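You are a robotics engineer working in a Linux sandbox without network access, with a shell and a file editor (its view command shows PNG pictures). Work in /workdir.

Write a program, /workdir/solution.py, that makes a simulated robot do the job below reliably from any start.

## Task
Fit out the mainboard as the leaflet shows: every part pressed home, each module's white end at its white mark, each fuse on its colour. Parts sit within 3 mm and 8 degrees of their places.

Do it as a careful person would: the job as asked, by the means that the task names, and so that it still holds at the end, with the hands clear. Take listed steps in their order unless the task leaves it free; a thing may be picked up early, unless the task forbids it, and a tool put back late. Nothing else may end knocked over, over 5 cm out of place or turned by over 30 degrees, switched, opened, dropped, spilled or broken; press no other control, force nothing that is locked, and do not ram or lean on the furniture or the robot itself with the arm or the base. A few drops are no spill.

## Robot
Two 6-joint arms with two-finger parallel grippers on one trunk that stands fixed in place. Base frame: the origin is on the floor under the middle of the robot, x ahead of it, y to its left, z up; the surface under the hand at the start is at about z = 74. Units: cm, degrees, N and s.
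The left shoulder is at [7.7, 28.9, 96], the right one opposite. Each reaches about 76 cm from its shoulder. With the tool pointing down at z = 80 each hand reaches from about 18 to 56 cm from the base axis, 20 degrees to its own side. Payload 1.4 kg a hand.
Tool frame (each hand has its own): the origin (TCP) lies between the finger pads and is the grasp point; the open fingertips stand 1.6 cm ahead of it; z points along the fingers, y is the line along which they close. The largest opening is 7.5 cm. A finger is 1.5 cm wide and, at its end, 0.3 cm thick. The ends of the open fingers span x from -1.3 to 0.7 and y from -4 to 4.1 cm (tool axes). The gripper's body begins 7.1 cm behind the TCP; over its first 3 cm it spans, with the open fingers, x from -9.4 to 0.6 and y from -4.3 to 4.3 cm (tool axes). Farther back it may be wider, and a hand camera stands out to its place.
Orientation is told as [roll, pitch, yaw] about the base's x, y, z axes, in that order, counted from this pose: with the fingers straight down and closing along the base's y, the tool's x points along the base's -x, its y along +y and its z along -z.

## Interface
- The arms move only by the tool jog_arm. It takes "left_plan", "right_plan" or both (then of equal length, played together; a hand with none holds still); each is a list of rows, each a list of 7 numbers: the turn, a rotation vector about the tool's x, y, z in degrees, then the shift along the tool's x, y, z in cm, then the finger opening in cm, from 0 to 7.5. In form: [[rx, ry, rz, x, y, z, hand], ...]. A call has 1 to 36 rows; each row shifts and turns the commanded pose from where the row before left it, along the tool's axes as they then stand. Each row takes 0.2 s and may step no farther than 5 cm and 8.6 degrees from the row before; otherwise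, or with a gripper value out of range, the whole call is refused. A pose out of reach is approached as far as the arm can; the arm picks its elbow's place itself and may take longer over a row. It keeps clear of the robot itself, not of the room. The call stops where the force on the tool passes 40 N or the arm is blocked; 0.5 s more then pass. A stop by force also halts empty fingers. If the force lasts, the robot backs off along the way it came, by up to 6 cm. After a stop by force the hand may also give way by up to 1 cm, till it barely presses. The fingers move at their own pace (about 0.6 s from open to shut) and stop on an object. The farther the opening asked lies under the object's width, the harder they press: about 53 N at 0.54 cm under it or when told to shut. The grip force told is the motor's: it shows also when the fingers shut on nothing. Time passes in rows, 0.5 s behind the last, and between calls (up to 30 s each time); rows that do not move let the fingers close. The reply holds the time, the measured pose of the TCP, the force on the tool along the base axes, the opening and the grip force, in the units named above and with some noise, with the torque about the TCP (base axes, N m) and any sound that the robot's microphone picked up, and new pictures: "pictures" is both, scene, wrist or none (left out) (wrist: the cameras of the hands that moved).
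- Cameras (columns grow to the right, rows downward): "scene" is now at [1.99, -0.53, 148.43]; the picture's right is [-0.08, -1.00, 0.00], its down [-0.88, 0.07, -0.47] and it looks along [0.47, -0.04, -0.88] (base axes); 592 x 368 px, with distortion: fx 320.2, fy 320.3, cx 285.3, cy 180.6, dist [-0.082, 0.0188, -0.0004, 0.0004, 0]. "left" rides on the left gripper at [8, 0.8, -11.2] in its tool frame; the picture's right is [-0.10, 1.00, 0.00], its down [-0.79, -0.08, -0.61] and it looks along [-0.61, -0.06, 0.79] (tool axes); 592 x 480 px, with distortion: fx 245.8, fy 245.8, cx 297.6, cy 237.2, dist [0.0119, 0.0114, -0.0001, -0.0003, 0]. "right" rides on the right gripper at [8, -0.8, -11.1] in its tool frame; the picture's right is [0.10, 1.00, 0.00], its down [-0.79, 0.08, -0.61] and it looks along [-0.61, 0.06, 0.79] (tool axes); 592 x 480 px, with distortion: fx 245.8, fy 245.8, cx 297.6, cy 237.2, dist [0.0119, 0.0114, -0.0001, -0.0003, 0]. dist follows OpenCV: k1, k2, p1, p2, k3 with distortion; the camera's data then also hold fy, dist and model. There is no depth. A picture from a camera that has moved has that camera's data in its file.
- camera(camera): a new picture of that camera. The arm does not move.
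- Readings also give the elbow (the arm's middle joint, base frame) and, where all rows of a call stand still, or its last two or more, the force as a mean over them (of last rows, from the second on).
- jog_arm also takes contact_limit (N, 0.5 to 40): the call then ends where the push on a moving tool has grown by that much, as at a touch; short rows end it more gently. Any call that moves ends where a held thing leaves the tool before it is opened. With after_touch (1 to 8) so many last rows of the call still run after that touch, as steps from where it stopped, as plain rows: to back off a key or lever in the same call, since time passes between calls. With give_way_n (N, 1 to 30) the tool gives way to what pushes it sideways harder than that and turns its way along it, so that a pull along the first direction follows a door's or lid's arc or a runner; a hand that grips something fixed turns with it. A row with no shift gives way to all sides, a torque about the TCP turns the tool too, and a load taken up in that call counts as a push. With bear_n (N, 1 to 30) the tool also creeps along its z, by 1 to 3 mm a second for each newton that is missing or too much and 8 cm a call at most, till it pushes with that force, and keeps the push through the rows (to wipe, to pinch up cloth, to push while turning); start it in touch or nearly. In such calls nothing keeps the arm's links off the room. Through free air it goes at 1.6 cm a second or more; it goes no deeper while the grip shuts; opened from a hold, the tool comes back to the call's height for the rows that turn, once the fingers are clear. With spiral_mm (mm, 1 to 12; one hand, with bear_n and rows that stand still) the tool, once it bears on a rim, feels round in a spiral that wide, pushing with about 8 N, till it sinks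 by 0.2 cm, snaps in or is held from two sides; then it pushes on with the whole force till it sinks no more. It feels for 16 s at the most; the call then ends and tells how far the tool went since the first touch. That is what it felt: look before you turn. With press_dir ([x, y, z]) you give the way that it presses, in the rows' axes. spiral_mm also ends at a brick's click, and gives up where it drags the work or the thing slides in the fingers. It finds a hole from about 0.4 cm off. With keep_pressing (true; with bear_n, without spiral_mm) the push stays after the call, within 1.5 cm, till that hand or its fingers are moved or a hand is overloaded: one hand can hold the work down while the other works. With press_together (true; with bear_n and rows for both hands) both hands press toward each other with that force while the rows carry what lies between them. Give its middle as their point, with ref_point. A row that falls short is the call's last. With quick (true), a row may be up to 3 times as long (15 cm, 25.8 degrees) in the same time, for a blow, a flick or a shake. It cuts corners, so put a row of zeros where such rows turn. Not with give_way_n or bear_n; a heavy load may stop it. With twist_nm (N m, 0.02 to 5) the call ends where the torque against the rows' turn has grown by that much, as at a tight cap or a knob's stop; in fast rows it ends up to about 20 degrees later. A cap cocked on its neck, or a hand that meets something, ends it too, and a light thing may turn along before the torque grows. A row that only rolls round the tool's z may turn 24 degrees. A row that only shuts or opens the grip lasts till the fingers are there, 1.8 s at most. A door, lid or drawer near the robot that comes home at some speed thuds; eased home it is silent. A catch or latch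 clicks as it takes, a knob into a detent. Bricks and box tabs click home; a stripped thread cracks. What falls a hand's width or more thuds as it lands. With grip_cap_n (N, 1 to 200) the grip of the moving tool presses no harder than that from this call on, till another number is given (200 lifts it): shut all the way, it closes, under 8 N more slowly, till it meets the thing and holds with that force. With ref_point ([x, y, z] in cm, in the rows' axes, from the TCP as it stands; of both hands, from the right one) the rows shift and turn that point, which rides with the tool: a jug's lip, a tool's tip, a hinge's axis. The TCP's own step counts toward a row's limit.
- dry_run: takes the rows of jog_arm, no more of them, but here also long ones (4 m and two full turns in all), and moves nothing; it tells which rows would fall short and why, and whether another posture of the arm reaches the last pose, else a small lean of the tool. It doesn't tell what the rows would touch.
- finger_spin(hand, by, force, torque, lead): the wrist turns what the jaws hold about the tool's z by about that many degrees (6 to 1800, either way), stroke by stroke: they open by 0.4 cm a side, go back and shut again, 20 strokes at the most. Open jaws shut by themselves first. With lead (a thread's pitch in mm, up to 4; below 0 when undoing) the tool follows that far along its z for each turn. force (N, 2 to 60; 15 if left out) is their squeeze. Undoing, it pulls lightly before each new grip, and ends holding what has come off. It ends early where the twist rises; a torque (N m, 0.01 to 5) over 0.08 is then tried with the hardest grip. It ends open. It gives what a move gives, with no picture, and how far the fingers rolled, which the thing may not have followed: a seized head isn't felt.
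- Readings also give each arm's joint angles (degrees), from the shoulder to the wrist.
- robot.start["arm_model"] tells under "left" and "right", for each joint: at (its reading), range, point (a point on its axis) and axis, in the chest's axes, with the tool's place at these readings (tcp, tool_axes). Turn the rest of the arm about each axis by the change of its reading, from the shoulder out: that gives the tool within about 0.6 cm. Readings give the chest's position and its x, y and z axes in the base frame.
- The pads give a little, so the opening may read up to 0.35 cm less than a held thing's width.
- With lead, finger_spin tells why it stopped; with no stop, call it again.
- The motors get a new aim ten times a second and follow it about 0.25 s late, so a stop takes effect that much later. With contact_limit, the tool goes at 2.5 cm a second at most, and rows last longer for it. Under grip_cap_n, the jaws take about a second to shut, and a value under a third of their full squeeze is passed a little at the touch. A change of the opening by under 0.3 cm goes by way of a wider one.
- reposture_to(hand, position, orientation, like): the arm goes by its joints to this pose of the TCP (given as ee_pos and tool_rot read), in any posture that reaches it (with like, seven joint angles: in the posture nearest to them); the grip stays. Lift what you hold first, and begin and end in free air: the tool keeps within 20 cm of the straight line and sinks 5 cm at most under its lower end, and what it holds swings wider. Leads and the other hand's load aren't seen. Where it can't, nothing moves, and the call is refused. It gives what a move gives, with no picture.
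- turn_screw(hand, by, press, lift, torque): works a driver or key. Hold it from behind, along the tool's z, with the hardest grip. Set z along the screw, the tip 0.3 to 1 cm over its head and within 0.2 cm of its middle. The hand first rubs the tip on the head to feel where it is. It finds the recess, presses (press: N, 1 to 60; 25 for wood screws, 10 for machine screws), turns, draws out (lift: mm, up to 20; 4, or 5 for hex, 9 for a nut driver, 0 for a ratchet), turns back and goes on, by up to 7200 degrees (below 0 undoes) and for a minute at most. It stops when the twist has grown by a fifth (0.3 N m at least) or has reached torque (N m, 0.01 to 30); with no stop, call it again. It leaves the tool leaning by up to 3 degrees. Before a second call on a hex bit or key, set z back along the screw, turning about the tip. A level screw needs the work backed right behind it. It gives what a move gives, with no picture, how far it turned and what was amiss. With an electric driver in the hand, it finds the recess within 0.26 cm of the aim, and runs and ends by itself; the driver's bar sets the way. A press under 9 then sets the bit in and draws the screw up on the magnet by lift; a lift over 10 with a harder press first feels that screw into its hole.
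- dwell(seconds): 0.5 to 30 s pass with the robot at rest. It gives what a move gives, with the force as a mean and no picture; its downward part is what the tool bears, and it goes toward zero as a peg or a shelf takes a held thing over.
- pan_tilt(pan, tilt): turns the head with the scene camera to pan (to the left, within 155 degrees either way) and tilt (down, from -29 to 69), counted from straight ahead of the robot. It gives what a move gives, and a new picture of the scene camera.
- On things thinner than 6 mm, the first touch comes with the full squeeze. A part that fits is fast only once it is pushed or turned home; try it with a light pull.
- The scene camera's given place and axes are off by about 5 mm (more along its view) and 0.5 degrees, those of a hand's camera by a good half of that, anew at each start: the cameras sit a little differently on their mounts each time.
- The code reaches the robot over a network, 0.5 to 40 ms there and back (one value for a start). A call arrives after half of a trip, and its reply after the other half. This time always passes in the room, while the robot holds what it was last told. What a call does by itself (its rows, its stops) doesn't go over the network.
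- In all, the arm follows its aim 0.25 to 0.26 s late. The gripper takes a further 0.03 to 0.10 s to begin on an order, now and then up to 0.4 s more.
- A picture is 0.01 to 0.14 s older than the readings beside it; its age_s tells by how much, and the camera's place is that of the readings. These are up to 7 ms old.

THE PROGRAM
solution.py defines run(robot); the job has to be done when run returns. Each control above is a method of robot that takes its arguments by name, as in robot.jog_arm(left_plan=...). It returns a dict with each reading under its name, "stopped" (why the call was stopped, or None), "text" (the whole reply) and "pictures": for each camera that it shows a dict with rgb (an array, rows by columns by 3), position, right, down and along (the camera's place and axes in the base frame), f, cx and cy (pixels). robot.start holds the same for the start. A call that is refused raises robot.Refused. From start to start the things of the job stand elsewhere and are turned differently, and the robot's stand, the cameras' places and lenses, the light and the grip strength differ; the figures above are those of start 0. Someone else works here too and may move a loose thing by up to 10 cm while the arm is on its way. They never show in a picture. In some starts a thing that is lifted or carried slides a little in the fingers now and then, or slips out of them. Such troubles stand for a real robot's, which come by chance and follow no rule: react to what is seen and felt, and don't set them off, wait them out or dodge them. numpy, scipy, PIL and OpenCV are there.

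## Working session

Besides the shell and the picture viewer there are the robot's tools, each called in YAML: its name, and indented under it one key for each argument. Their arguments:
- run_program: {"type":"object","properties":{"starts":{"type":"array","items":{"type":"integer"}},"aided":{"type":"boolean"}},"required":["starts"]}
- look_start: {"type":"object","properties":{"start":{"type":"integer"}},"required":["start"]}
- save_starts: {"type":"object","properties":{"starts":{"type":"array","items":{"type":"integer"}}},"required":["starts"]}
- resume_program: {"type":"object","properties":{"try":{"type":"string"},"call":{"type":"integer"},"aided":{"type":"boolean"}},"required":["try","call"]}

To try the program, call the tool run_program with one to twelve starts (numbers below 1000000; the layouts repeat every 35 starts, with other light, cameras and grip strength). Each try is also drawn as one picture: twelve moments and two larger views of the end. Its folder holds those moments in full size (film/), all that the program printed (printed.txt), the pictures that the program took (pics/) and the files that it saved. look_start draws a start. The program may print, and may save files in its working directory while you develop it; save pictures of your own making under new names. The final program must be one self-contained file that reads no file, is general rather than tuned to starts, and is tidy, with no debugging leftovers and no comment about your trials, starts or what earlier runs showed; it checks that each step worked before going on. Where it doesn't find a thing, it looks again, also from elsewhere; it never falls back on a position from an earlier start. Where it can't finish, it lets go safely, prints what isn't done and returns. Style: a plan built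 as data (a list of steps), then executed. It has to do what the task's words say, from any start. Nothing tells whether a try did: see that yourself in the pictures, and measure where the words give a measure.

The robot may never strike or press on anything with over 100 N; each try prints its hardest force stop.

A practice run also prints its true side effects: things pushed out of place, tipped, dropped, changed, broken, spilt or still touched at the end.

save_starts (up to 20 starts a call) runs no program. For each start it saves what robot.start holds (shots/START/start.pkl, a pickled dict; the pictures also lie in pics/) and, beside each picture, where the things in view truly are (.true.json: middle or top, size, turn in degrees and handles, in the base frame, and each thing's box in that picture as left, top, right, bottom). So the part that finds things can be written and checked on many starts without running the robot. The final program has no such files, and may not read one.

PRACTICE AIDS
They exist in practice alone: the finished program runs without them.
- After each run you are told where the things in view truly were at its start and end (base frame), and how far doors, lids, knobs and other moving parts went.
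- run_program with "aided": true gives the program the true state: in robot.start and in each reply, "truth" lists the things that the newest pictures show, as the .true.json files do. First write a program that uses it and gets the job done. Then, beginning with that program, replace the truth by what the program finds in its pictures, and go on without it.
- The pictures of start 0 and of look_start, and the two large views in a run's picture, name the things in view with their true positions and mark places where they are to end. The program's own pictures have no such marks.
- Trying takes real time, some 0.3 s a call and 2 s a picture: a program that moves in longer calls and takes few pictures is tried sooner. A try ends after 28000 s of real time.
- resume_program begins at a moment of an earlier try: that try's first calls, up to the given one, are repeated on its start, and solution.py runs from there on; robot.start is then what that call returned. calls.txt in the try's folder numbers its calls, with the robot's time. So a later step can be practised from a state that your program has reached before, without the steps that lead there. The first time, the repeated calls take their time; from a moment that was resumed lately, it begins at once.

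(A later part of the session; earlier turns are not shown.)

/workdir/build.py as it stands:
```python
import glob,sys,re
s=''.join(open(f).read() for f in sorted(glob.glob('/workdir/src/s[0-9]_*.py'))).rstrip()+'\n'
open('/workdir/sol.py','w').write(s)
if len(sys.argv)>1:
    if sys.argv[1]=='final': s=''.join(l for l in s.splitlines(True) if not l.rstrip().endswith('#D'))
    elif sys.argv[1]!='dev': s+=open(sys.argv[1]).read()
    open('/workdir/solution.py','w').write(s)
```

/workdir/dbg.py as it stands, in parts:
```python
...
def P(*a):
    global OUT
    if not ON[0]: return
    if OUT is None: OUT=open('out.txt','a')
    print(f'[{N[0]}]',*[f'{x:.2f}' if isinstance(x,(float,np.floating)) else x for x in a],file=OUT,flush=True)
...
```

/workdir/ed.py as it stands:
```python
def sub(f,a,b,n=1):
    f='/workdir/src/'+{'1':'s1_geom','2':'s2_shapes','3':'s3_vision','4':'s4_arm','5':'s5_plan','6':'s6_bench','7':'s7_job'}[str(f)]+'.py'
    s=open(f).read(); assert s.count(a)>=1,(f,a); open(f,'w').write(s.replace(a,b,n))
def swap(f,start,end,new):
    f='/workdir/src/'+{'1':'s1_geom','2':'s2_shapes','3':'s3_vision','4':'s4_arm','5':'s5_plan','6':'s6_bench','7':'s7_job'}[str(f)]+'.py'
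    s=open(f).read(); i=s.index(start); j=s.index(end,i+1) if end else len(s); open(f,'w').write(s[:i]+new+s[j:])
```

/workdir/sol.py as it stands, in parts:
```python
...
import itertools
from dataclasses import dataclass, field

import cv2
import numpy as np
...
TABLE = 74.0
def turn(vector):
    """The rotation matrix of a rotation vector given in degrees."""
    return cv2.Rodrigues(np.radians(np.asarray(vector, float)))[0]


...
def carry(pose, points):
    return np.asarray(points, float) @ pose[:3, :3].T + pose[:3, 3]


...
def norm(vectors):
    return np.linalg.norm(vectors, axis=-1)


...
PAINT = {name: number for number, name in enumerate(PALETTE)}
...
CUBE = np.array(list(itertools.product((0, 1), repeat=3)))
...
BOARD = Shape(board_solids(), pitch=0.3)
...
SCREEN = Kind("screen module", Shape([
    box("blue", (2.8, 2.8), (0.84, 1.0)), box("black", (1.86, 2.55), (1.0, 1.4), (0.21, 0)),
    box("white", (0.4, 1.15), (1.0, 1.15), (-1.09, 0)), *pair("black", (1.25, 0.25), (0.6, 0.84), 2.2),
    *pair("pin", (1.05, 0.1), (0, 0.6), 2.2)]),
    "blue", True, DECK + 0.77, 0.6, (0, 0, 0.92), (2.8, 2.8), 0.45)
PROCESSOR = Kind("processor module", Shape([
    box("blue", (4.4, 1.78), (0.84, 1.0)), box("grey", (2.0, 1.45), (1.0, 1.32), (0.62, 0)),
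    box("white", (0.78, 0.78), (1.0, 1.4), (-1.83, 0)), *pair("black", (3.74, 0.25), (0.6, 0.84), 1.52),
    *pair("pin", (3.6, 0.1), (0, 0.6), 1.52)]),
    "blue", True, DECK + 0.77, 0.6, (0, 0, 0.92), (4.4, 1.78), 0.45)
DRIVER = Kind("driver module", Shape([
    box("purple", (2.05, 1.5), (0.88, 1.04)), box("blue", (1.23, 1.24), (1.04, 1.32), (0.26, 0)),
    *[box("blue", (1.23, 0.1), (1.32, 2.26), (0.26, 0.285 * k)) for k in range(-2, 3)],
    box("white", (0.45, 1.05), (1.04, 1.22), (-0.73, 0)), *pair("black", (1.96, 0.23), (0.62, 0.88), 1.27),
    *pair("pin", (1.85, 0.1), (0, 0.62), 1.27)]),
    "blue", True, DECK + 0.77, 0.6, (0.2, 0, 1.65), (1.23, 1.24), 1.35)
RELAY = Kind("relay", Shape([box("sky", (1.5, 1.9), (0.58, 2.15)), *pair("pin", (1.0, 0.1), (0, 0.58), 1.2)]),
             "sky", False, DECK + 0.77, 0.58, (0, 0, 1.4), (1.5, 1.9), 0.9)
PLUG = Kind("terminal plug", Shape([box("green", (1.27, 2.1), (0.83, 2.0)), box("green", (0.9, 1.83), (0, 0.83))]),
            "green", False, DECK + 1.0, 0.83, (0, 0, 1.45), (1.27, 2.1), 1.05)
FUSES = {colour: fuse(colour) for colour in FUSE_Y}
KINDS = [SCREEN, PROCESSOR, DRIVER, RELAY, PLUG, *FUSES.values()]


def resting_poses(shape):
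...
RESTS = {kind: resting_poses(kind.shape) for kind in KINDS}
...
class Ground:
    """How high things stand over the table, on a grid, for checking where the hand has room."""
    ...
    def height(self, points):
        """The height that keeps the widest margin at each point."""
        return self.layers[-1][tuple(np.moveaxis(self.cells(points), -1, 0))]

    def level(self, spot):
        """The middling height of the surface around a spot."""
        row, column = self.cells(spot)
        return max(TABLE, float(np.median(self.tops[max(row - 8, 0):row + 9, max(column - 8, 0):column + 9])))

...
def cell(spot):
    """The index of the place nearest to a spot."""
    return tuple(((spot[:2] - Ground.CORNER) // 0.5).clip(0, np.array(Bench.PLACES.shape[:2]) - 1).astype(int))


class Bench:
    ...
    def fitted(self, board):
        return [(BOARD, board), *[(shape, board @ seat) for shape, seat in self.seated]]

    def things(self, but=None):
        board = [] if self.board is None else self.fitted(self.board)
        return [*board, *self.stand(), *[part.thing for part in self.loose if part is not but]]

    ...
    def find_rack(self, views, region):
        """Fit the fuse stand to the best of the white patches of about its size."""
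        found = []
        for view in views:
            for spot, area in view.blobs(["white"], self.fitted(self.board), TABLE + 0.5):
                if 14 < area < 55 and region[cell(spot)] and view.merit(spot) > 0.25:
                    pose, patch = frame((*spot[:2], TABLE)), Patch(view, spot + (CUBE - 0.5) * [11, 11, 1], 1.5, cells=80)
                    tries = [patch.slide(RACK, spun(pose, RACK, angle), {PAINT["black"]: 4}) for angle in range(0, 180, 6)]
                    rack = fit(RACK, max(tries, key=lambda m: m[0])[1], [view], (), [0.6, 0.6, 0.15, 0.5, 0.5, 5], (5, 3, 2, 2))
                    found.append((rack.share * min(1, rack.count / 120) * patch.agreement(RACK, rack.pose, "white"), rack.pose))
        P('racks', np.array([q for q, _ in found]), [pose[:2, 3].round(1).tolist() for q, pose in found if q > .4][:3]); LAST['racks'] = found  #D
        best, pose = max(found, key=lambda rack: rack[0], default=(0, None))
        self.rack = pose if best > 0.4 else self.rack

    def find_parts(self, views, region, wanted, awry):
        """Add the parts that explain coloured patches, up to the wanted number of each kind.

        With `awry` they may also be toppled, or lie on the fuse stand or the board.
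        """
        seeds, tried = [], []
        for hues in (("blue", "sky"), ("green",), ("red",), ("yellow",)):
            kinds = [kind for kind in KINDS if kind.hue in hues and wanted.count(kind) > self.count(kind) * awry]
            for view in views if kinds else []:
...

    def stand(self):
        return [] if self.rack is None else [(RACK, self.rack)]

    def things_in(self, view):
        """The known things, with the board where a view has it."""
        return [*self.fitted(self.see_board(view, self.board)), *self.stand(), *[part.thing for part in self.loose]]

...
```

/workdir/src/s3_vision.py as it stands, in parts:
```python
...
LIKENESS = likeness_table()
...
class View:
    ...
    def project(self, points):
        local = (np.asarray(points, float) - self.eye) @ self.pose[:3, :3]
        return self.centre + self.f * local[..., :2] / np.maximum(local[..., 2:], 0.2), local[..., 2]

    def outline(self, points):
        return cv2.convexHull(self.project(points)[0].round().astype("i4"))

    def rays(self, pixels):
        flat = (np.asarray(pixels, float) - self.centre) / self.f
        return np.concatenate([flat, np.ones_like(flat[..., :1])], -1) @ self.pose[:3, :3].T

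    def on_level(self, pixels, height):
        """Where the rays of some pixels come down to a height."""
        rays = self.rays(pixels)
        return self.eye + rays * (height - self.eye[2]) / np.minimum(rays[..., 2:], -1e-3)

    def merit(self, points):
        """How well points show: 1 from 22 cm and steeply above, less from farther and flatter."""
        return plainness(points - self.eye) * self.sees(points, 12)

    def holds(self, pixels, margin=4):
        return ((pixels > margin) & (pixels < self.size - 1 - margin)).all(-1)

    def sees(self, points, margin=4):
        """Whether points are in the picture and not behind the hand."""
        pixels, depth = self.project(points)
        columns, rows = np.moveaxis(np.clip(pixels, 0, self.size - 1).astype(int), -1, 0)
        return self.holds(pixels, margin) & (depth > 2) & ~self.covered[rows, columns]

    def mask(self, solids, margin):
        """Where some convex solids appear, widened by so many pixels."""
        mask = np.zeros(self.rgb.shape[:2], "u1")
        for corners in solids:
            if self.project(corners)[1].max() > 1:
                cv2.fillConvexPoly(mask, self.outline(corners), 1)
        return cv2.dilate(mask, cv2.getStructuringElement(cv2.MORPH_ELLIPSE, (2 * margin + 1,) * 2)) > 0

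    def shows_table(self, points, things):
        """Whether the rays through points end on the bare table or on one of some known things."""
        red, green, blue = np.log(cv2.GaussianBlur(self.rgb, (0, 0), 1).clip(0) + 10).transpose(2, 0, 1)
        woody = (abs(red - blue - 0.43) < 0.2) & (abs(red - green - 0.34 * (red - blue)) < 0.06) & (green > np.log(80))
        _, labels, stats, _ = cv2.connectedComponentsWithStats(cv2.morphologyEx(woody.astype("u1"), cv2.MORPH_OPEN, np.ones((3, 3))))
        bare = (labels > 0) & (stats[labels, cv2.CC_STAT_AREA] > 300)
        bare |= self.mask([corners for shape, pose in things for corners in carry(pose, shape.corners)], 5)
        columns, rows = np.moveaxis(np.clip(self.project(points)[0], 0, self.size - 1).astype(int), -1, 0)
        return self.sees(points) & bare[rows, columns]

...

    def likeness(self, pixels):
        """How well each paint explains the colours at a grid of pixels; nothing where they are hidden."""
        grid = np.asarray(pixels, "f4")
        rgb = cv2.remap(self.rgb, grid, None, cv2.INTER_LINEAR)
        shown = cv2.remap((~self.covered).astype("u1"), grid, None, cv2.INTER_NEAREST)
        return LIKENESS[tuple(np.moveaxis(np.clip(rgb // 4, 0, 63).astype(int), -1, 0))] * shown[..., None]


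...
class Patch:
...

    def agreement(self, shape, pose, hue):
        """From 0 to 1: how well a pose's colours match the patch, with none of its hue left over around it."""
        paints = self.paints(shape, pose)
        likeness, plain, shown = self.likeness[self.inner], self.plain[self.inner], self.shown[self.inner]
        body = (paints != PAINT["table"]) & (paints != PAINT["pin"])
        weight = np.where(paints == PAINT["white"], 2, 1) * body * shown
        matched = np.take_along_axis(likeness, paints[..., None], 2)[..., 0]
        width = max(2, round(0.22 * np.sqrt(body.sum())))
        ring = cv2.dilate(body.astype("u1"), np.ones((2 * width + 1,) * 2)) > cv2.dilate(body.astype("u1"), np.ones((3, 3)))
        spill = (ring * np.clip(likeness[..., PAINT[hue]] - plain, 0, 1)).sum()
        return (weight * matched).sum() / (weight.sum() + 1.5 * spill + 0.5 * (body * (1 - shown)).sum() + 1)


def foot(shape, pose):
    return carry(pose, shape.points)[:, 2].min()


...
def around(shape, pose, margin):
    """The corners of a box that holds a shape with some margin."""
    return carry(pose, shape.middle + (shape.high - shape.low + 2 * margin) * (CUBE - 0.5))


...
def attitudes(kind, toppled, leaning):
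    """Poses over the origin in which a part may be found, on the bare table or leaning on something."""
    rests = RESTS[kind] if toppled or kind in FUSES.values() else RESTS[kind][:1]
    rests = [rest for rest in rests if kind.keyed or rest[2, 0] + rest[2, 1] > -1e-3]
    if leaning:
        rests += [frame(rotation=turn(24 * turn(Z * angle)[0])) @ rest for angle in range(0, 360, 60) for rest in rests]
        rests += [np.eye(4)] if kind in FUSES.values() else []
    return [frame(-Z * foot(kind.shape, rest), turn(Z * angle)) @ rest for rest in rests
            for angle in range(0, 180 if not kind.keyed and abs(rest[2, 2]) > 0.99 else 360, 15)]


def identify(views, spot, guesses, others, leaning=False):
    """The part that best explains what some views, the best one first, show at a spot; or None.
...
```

```bash
cd /workdir; cat tools.py y1.py; echo ------; cat refit.py; echo -----; cat t5.py; ls runs | tail -30
```

```text
from sol import *
import pickle,json,time
from mont import mont
from kin import rpy
np.set_printoptions(precision=2,suppress=True,linewidth=200)
def campose(c): return frame(c['position'],squared_up(np.array([c['right'],c['down'],c['along']]).T))
def show(v,shape,pose,others=(),n=230,half=None,R=2,txt=''):
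    e=find_edges(v,shape,pose,others,R); c,z=v.project(carry(pose,shape.middle)); h=half or shape.radius*1.4*v.f/z; S=n/2/h
    M=np.array([[S,0,n/2-S*c[0]],[0,S,n/2-S*c[1]]]); im=cv2.warpAffine(v.rgb,M,(n,n),flags=cv2.INTER_CUBIC); im=((np.clip(im,0,255)/255)**.7*255).astype('u1')[:,:,::-1].copy()
    for u,o,w in zip(v.project(carry(pose,shape.edge_points[e.index]))[0],e.offset,e.weight):
        p=M@[*u,1]; cv2.circle(im,(int(p[0]*8),int(p[1]*8)),6,(0,255,0) if w>0 and abs(o)<.7 else (255,0,255),-1,cv2.LINE_AA,3)
    if v.own_hand: im=im[::-1,::-1].copy()
    cv2.putText(im,txt,(2,13),0,.42,(0,0,0),3); cv2.putText(im,txt,(2,13),0,.42,(255,255,255),1); return im
def truth(s):
    T={}
    for c in['scene','left','right']:
        for t in json.load(open(f'/workdir/shots/{s}/pics/000_{c}.true.json'))['things']: T[tuple(t['centre'])]=t
    return list(T.values())
KN={k.name:k for k in KINDS}; KN['blue relay']=RELAY

SH={}
def undump(f):
    def dec(o):
        if isinstance(o,dict) and 'view' in o:
            v=View.__new__(View); v.rgb=cv2.imdecode(o['rgb'],1).astype('f4')/.8; v.pose,v.f,v.centre,v.size=o['pose'],o['f'],o['centre'],o['size']
            v.own_hand=dec(o['own_hand']); v.covered=np.unpackbits(o['covered']).reshape(v.rgb.shape[:2])>0; return v
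        if isinstance(o,dict) and 'shape' in o:
            if len(o['paints'])==len(BOARD.paints): return BOARD
            k=o['corners'].tobytes()+o['paints'].tobytes()
            if k not in SH: SH[k]=Shape(list(zip(o['paints'],o['corners'])),2)
            return SH[k]
        if isinstance(o,list): return [dec(x) for x in o]
        return o
    return dec(pickle.load(open(f,'rb')))
def bench(run):
    s=int(run.split('start')[1]); import glob
    class R: start=pickle.load(open(f'/workdir/shots/{s%35}/start.pkl','rb'))
    job=Job(R); views,more,job.board,job.extent,job.clutter,A=undump(sorted(glob.glob(f'/workdir/runs/{run}/snap/*survey.pkl'))[0])
    for a,x in zip(job.arms,A): a.errors,a.mount,a.given_mount=x
    return job,views,more
def pic(v): 
    im=np.clip(v.rgb,0,255).astype('u1')[:,:,::-1].copy(); return im[::-1,::-1].copy() if v.own_hand else im
def hmap(job):
    im=cv2.applyColorMap((np.sqrt(job.clutter/16)*255).astype('u1'),cv2.COLORMAP_JET); im[~job.extent]=0; return cv2.resize(im[::-1,::-1],None,fx=3,fy=3,interpolation=cv2.INTER_NEAREST)
def rebal(vs):
    for v in vs: v.balance()
from tools import *
import dbg,glob,sys,sol
from multiprocessing import Pool
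W=[s.kind for s in PLAN]
def one(r):
    job,views,more=bench(r[5:]); vs=views[1:]+more; rebal(vs); region=job.extent&(norm(job.PLACES-job.board[:2,3])<33); dbg.LAST['found']=[]
    t=time.time(); job.find_rack(vs,region); t1=time.time(); job.find_parts(vs,region,W,False); t2=time.time(); n=len(job.loose); job.find_parts(vs,region,W,True); t3=time.time()
    T=truth(int(r.split('start')[1])%35); o=f'{r} {t1-t:.0f} {t2-t1:.0f} {t3-t2:.0f}s n {n} {len(job.loose)} rack {np.sort([q for q,_ in dbg.LAST["racks"]])[::-1][[0,-1]]}\n  '; ims=[]
    for p in job.loose:
        t=min(T,key=lambda t:norm(p.middle-t['centre'])); d=p.middle-t['centre']; tilt=np.degrees(np.arccos(p.pose[2,2]))
        dy=(np.degrees(np.arctan2(p.pose[1,0],p.pose[0,0]))-t['yaw']-90+180)%360-180
        if not p.kind.keyed: dy=(dy+90)%180-90
        bad=KN[t['name']] is not p.kind or norm(d)>1.3 or abs(dy)>5 or abs(tilt-t['tilt'])>4
        o+=f'{p.kind.name[:2]}{p.quality*100:.0f}'+(f'[{t["name"][:4]} d{d.round(1)} dy{dy:.0f} tilt{tilt:.0f}/{t["tilt"]}]' if bad and norm(d)<2.5 else '?' if bad else '')+' '
    rej=[(v,p,oth) for v,p,oth in dbg.LAST['found'] if p and not any(p is q for q in job.loose)]
    o+='\n   rej '+' '.join(f'{p.kind.name[:2]}{p.quality*100:.0f}'+('*' if min(norm(p.middle-t['centre']) for t in T)<1.5 else '') for v,p,oth in rej)
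    ims=[show(v,p.kind.shape,p.pose,oth,n=150,txt=f'{r[-2:]} {p.quality:.2f}') for v,p,oth in dbg.LAST['found'] if p and (p.quality<.75 if any(p is q for q in job.loose) else p.quality>.5)]
    return o,ims
R=sorted(glob.glob('runs/02[34]_*')); R=[r for r in R if len(sys.argv)<2 or r.split('start')[1] in sys.argv[1:]]
out=Pool(2).map(one,R)
for o,_ in out: print(o)
mont([i for _,ims in out for i in ims][:60],'v/a.png',10)
------
from tools import *
def refit(p,mk,obs,fixed=(),its=8,pitch=.13,search=(2,2),w0=100):
    """obs: [view,pose,others,slack,expected,colour]"""
    keys=[k for k in p if k not in fixed]
    S=lambda p,c:Shape(mk(type('o',(),dict(p,c=c))),pitch)
    for it in range(its):
        H=np.eye(len(keys))*w0; g=np.zeros(len(keys)); qs=[]; cache={}
        for o in obs:
            v,pose,oth,slack,exp,col=o
            if col not in cache:
                sh=S(p,col); dP=[]
                for k in keys:
                    s2=S({**p,k:p[k]+1e-6},col); dP.append((s2.edge_points-sh.edge_points)/1e-6 if len(s2.edge_points)==len(sh.edge_points) else sh.edge_points*0)
                cache[col]=sh,np.array(dP)
            sh,dP=cache[col]
            f=fit(sh,pose,[v],oth,slack,search if it<its//2 else (2,2),exp); o[1]=f.pose; qs.append(f.share)
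            e=find_edges(v,sh,f.pose,oth,search[0] if it<its//2 else 2); w=e.weight/(1+(e.offset/(search[0]/2 if it<its//2 else .5))**2); Jp=np.einsum('kij,ij->ik',dP[:,e.index],e.slopes[:,:3]); Jc=e.slopes
            ax=np.kron(np.eye(2),f.pose[:3,:3]); sl=np.asarray(slack,float); sl=np.diag(sl**2) if sl.ndim==1 else sl
            pr=np.zeros((7,7)); pr[:6,:6]=ax.T@np.linalg.inv(sl)@ax*.36; pr[6,6]=10
            c=frame(sh.middle); pull=pr@np.r_[twist_between(f.pose@c,exp@c)@ax,0]
            A=np.linalg.inv(Jc.T@(Jc*w[:,None])+pr); B=Jp.T@(Jc*w[:,None])
            H+=Jp.T@(Jp*w[:,None])-B@A@B.T; g+=Jp.T@(w*e.offset)-B@A@(Jc.T@(w*e.offset)+pull)
        for k,d in zip(keys,np.linalg.solve(H,g)): p[k]+=d
    print(len(obs),np.mean(qs).round(2),{k:round(float(v),3) for k,v in p.items()})
    return S(p,obs[0][5])
-----
from tools import *
import sys,collections
for k in KINDS[:6]: print(k.name,[p[2,:3].round(2).tolist() for p in RESTS[k]])
print(len(hand_points(3)))
SOCK=[(SCREEN,-4.2,4.3),(PROCESSOR,-4,8.5),*[(DRIVER,1.2,y) for y in AXES_Y],*[(RELAY,x,-.5) for x in RELAY_X],*[(FUSES[c],-4,y) for c,y in FUSE_Y.items()],*[(PLUG,5.55,y) for y in AXES_Y]]
def tpart(t):
    k=KN[t['name']]; R=turn(Z*(t['yaw']+90))
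    if t['tilt']>45: return Part(k,frame([*t['centre'][:2],74],R)@max(RESTS[k],key=lambda r:r[2,1]))
    return Part(k,frame([*t['centre'][:2],74],R))
tot=collections.Counter()
for s in range(35):
    class R: start=pickle.load(open(f'shots/{s}/start.pkl','rb'))
    arms=[Arm(R,'left'),Arm(R,'right')]; c=R.start['pictures']['scene']; b=locate_board(View(c,campose(c)),frame([50,0,74]),14); board=frame([*b.pose[:2,3],74])
    if b.share<.6: continue
    parts=[tpart(t) for t in truth(s) if t['name'] in KN]; seated=[]; o=f'{s} {board[:2,3]} '; t0=time.time()
    table=np.zeros((180,248),bool); table[int((board[0,3]-27)*2):int((board[0,3]+18)*2),int((board[1,3]+62-22)*2):int((board[1,3]+62+25)*2)]=True
    for k,x,y in SOCK:
        c=[p for p in parts if p.kind is k]
        if not c: continue
        p=c[0]; parts.remove(p); seat=board@frame((x,y,k.rim-k.depth)); g=Ground([(BOARD,board)]+[q.thing for q in parts]+seated); spots=free_spots(g,table,board); o+=k.name[0]+':'
        for i in range(5):
            try: a,h,stop,sp=plan_move(p,seat,arms,g,spots,0)
            except Trouble: o+='FAIL'+str(p.middle[:2].round()); break
            o+=a.side[0].upper()+'xy'[HOLDS[k].axes[h]]; T=(sp if stop is None else stop)@HOLDS[k].tools[h]; 
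            if stop is None: o+='%d'%round(np.degrees(np.arctan2(T[2,0],-T[2,2]))); break
            p.pose=stop; tot['regrip']+=1
        o+=' '; seated.append((k.shape,seat))
    print(o,'%.0fs'%(time.time()-t0),flush=True)
print(tot)
002_start4
004_start0
005_start0
006_start0
007_start3
008_start0
009_start0
010_start0
011_start0
012_start0
013_start0
014_start0
015_start0
016_start0
017_start0
018_start0
019_start0
020_start0
021_start0
022_start0
023_start12
023_start25
024_start11
024_start13
024_start2
024_start20
024_start22
024_start4
```

```bash
cd /workdir; cat > e.py <<'EOF'
from ed import *
sub(1,"from dataclasses import dataclass, field\n","from dataclasses import dataclass\nfrom functools import cached_property\n")
swap(3,"    def shows_table(self, points, things):","    def likeness(self, pixels):",'''    @cached_property
    def bare(self):
        """Where the picture shows the table's wood."""
        red, green, blue = np.log(cv2.GaussianBlur(self.rgb, (0, 0), 1).clip(0) + 10).transpose(2, 0, 1)
        woody = (abs(red - blue - 0.43) < 0.2) & (abs(red - green - 0.34 * (red - blue)) < 0.06) & (green > np.log(80))
        _, labels, stats, _ = cv2.connectedComponentsWithStats(cv2.morphologyEx(woody.astype("u1"), cv2.MORPH_OPEN, np.ones((3, 3))))
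        return (labels > 0) & (stats[labels, cv2.CC_STAT_AREA] > 300)

    def shows_table(self, points, things):
        """Whether the rays through points end on the bare table or on one of some known things."""
        known = self.bare | self.mask([corners for shape, pose in things for corners in carry(pose, shape.corners)], 5)
        return self.sees(points) & self.read_off(known, self.project(points)[0])

    def blobs(self, hues, things, height):
        """The hue, the middle at a height, and the area of each coloured patch that no known thing accounts for."""
        likeness = LIKENESS[tuple(np.moveaxis(np.clip(self.rgb // 4, 0, 63).astype(int), -1, 0))]
        plain = np.maximum(likeness[..., PAINT["table"]], 0.4)
        for paint in {paint for shape, _ in things for paint in shape.paints}:
            solids = [corners for shape, pose in things for corners in carry(pose, shape.corners[shape.paints == paint])]
            plain = np.maximum(plain, self.mask(solids, 3) * likeness[..., paint] * 1.3)
        for hue in hues:
            odd = likeness[..., [PAINT[paint] for paint in hue]].max(-1) > plain
            odd = cv2.morphologyEx((odd & ~self.covered).astype("u1"), cv2.MORPH_OPEN, np.ones((2, 2)))
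            _, _, stats, middles = cv2.connectedComponentsWithStats(cv2.morphologyEx(odd, cv2.MORPH_CLOSE, np.ones((7, 7))))
            spots = self.on_level(middles[1:], height)
            areas = stats[1:, cv2.CC_STAT_AREA] * (self.project(spots)[1] / self.f) ** 2 / norm(self.rays(middles[1:]))
            yield from ((hue, spot, area) for spot, area in zip(spots, areas))

''')
swap(3,"        columns, rows = np.moveaxis(np.clip(pixels, 0, self.size - 1).astype(int), -1, 0)\n        return self.holds","    def mask(",'''        return self.holds(pixels, margin) & (depth > 2) & ~self.read_off(self.covered, pixels)

    def read_off(self, image, pixels):
        return image[tuple(np.moveaxis(np.clip(pixels, 0, self.size - 1).astype(int), -1, 0)[::-1])]

''')
swap(3,"    def agreement(self","def foot(",'''    def agreement(self, shape, pose, hue):
        """From 0 to 1: how well each of a pose's paints matches the patch, with none of its hue left over around it."""
        paints = self.paints(shape, pose)
        likeness, plain, shown = self.likeness[self.inner], self.plain[self.inner], self.shown[self.inner]
        body = (paints != PAINT["table"]) & (paints != PAINT["pin"])
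        matched = np.take_along_axis(likeness, paints[..., None], 2)[..., 0]
        areas, sums = (np.bincount(paints[body], values[body], len(PAINT)) for values in (shown, matched))
        weights = np.sqrt(areas) * np.where(np.arange(len(PAINT)) == PAINT["white"], 1.5, 1)
        match = np.exp(weights @ np.log(0.05 + sums / (areas + 1e-6)) / (weights.sum() + 1e-6))
        width = max(2, round(0.22 * np.sqrt(body.sum())))
        ring = cv2.dilate(body.astype("u1"), np.ones((2 * width + 1,) * 2)) > cv2.dilate(body.astype("u1"), np.ones((3, 3)))
        spill = (ring * np.clip(likeness[..., PAINT[hue]] - plain, 0, 1)).sum()
        return match * areas.sum() / (areas.sum() + 2.5 * spill + 0.5 * (body * (1 - shown)).sum() + 1)


''')
sub(2,"KINDS = [SCREEN, PROCESSOR, DRIVER, RELAY, PLUG, *FUSES.values()]\n",'KINDS = [SCREEN, PROCESSOR, DRIVER, RELAY, PLUG, *FUSES.values()]\nHUES = [("blue", "sky"), ("green",), ("red",), ("yellow",)]\n')
sub(6,'''for spot, area in view.blobs(["white"], self.fitted(self.board), TABLE + 0.5):''','''for _, spot, area in view.blobs([("white",)], self.fitted(self.board), TABLE + 0.5):''')
swap(6,"    def find_parts(self","    def stand(self)",'''    def strays(self, view, things):
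        """The hue, place and merit of each patch in a view that may be a part other than some known things."""
        patches = [(hue, spot, view.merit(spot) * min(area, 1.5)) for hue, spot, area in view.blobs(HUES, things, TABLE + 1)
                   if 0.3 < area < 10 and self.extent[cell(spot)] and view.merit(spot) > 0.3]
        rings = np.reshape([spot for _, spot, _ in patches], (-1, 1, 3)) + [3 * turn(Z * angle)[0] for angle in range(0, 360, 20)]
        in_the_open = view.shows_table(rings, things).sum(1) > 0.4 * view.sees(rings).sum(1)
        return list(itertools.compress(patches, in_the_open))

    def find_parts(self, views, region, kinds, awry):
        """Add the parts of some kinds that lie in a region; with `awry` also toppled ones and those on the board."""
        seeds, tried = [], []
        for view in views:
            board = view.mask([carry(self.board, BOARD.points)], 0)
            seeds += [(view, hue, spot, merit) for hue, spot, merit in self.strays(view, self.things_in(view) if awry else self.things())
                      if region[cell(spot)] and (awry or not view.read_off(board, view.project(spot)[0]))]
        supports = Ground([*self.fitted(self.board), *self.stand()])
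        for view, hue, spot, _ in sorted(seeds, key=lambda seed: -seed[3]):
            pixel = view.project(spot)[0]
            known = [part for part in self.loose if part.kind.hue in hue
                     and cv2.pointPolygonTest(view.outline(around(*part.thing, 0.3)), pixel, False) > 0]
            if known or sum(its_hue is hue and norm(spot - its_spot) < 2 for its_hue, its_spot in tried) >= 2:
                continue
            tried.append((hue, spot))
            middle = view.on_level(pixel, supports.level(spot) + 0.7)
            witnesses = sorted((other for other in views if other is not view and other.merit(middle) > 0.2),
                               key=lambda other: -other.merit(middle + 2.4 * (CUBE - 0.5)).mean())[:3]
            leaning = supports.height(spot) > TABLE
            guesses = [(kind, pose) for kind in kinds if kind.hue in hue for pose in attitudes(kind, awry, leaning)]
            part = guesses and identify([view, *witnesses], middle - 0.7 * Z, guesses, self.things(), leaning)
            P('seed', spot[:2], len(guesses), len(witnesses), part and (part.kind.name, part.middle, round(part.quality, 2))); LAST.setdefault('found', []).append((view, part, self.things()))  #D
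            if part and part.quality > 0.55 and all(norm(part.middle - other.middle) > 1.2 for other in self.loose):
                self.loose.append(part)

''')
sub(3,'''    rests = RESTS[kind] if toppled or kind in FUSES.values() else RESTS[kind][:1]
''','''    if kind in FUSES.values():
        toppled = True
    elif not toppled:
        leaning = False
    rests = RESTS[kind] if toppled else RESTS[kind][:1]
''')
s=open('y1.py').read()
s=s.replace("job.find_parts(vs,region,W,False)","job.find_parts(vs,region,KINDS,False)").replace("job.find_parts(vs,region,W,True); ","").replace("<33)","<36)")
s=s.replace("for p in job.loose:","for p in sorted(job.loose,key=lambda p:-p.quality):").replace("p.quality>.5)","p.quality>.42)").replace("p.quality<.75","p.quality<.7")
open('y1.py','w').write(s)
EOF
python3 e.py && python3 build.py && time python3 y1.py | cut -c1-600
```

```text
runs/023_start12 2 18 0s n 18 18 rack [0.89 0.02]
  re97 bl97 re96 re92 te85? pr84 te84 sc82 te82 ye82[yell d[ 0.2 -0.  -0.5] dy1 tilt127/111] te81 dr81 dr80 dr80 te79 dr74 dr72 bl57? 
   rej pr46 te49 ye53 ye35 te48 pr47 ye33 ye50 pr40 re24 re38
runs/023_start25 3 13 0s n 19 19 rack [0.97 0.03]
  bl98 re96[blue d[ 0.4  1.2 -0.4] dy2 tilt0/0] re92 re92 pr90[proc d[-0.5  1.6 -0.4] dy1 tilt2/0] te83 te83? dr82 te82 te82 ye81 te81 dr80 sc79[scre d[-0.8  1.8  0. ] dy1 tilt0/0] dr76[driv d[-0.7  1.4  0. ] dy2 tilt1/0] dr72[driv d[-1.   1.4  0. ] dy1 tilt1/0] dr65 te59? ye57? 
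   rej ye33 pr36 ye50 ye50 pr42
runs/024_start11 3 13 0s n 17 17 rack [0.79 0.04]
  re98 re98 bl96 re95 ye88 pr87 te86? te84 sc82 te81 te79 dr78 te77 dr76 dr75 dr74 dr69 
   rej te43 ye27 ye27 pr45 te43 pr52 ye53 pr44
runs/024_start13 2 13 0s n 17 17 rack [0.77 0.06]
  bl97 re96 re93 re93 pr89 ye87[yell d[-0.2  0.3 -0.3] dy0 tilt120/113] te83 te83 sc81 dr80 te80 te79? dr79 dr76 te76 dr71 dr56[driv d[ 0.2  0.5 -0.3] dy-179 tilt1/0] 
   rej ye43 pr41 bl50 ye47 te51 te55 ye30 re30
runs/024_start2 1 13 0s n 17 17 rack [0.88 0.05]
  re97 bl96 re92 re91 pr91[proc d[-0.3  1.5 -0.3] dy1 tilt3/0] te85[term d[ 0.4  1.2 -0.3] dy1 tilt0/0] te84? te83 sc82[scre d[-0.3  1.5 -0. ] dy1 tilt1/0] dr79 dr79 dr78[driv d[-0.5  1.3  0.2] dy1 tilt1/0] te78 te77 ye75[yell d[-0.2  0.8 -0.1] dy0 tilt114/87] dr73 dr72 
   rej pr47 ye54 ye33 ye51 pr52 te47 ye32 te44 ye49 ye26
runs/024_start20 1 20 0s n 18 18 rack [0.93 0.07]
  bl97 re94 re92 pr90 re87[red  d[-0.9 -0.6 -0.1] dy1 tilt112/107] te86 te83? te83 sc81 te78 dr77 ye77 te76 dr75 dr75 dr74 dr74 ye55? 
   rej ye50 pr47 dr50 ye46 pr42 te46 te50 ye34 ye28 bl54
runs/024_start22 2 13 0s n 17 17 rack [0.97 0.04]
  re98 bl97 re95 ye87[yell d[0.1 0.3 0.7] dy1 tilt83/87] te87 re85[red  d[-0.1  0.2 -0.2] dy49 tilt83/81] sc85 te83 te81? te81 pr81 te79 dr78 dr77 dr76 dr75 dr71 
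   rej pr41 ye49 ye53 pr41 te54 re29
runs/024_start4 2 10 0s n 18 18 rack [0.91 0.13]
  re96 bl96 re95 re89 sc83 ye82 te81 te80 te79 te78? dr77 te77 dr75 pr75 dr75 dr74 dr74 te58? 
   rej pr36 ye39 ye28 ye49 bl49 ye30
real	1m11.893s
user	2m12.109s
sys	0m0.527s
```

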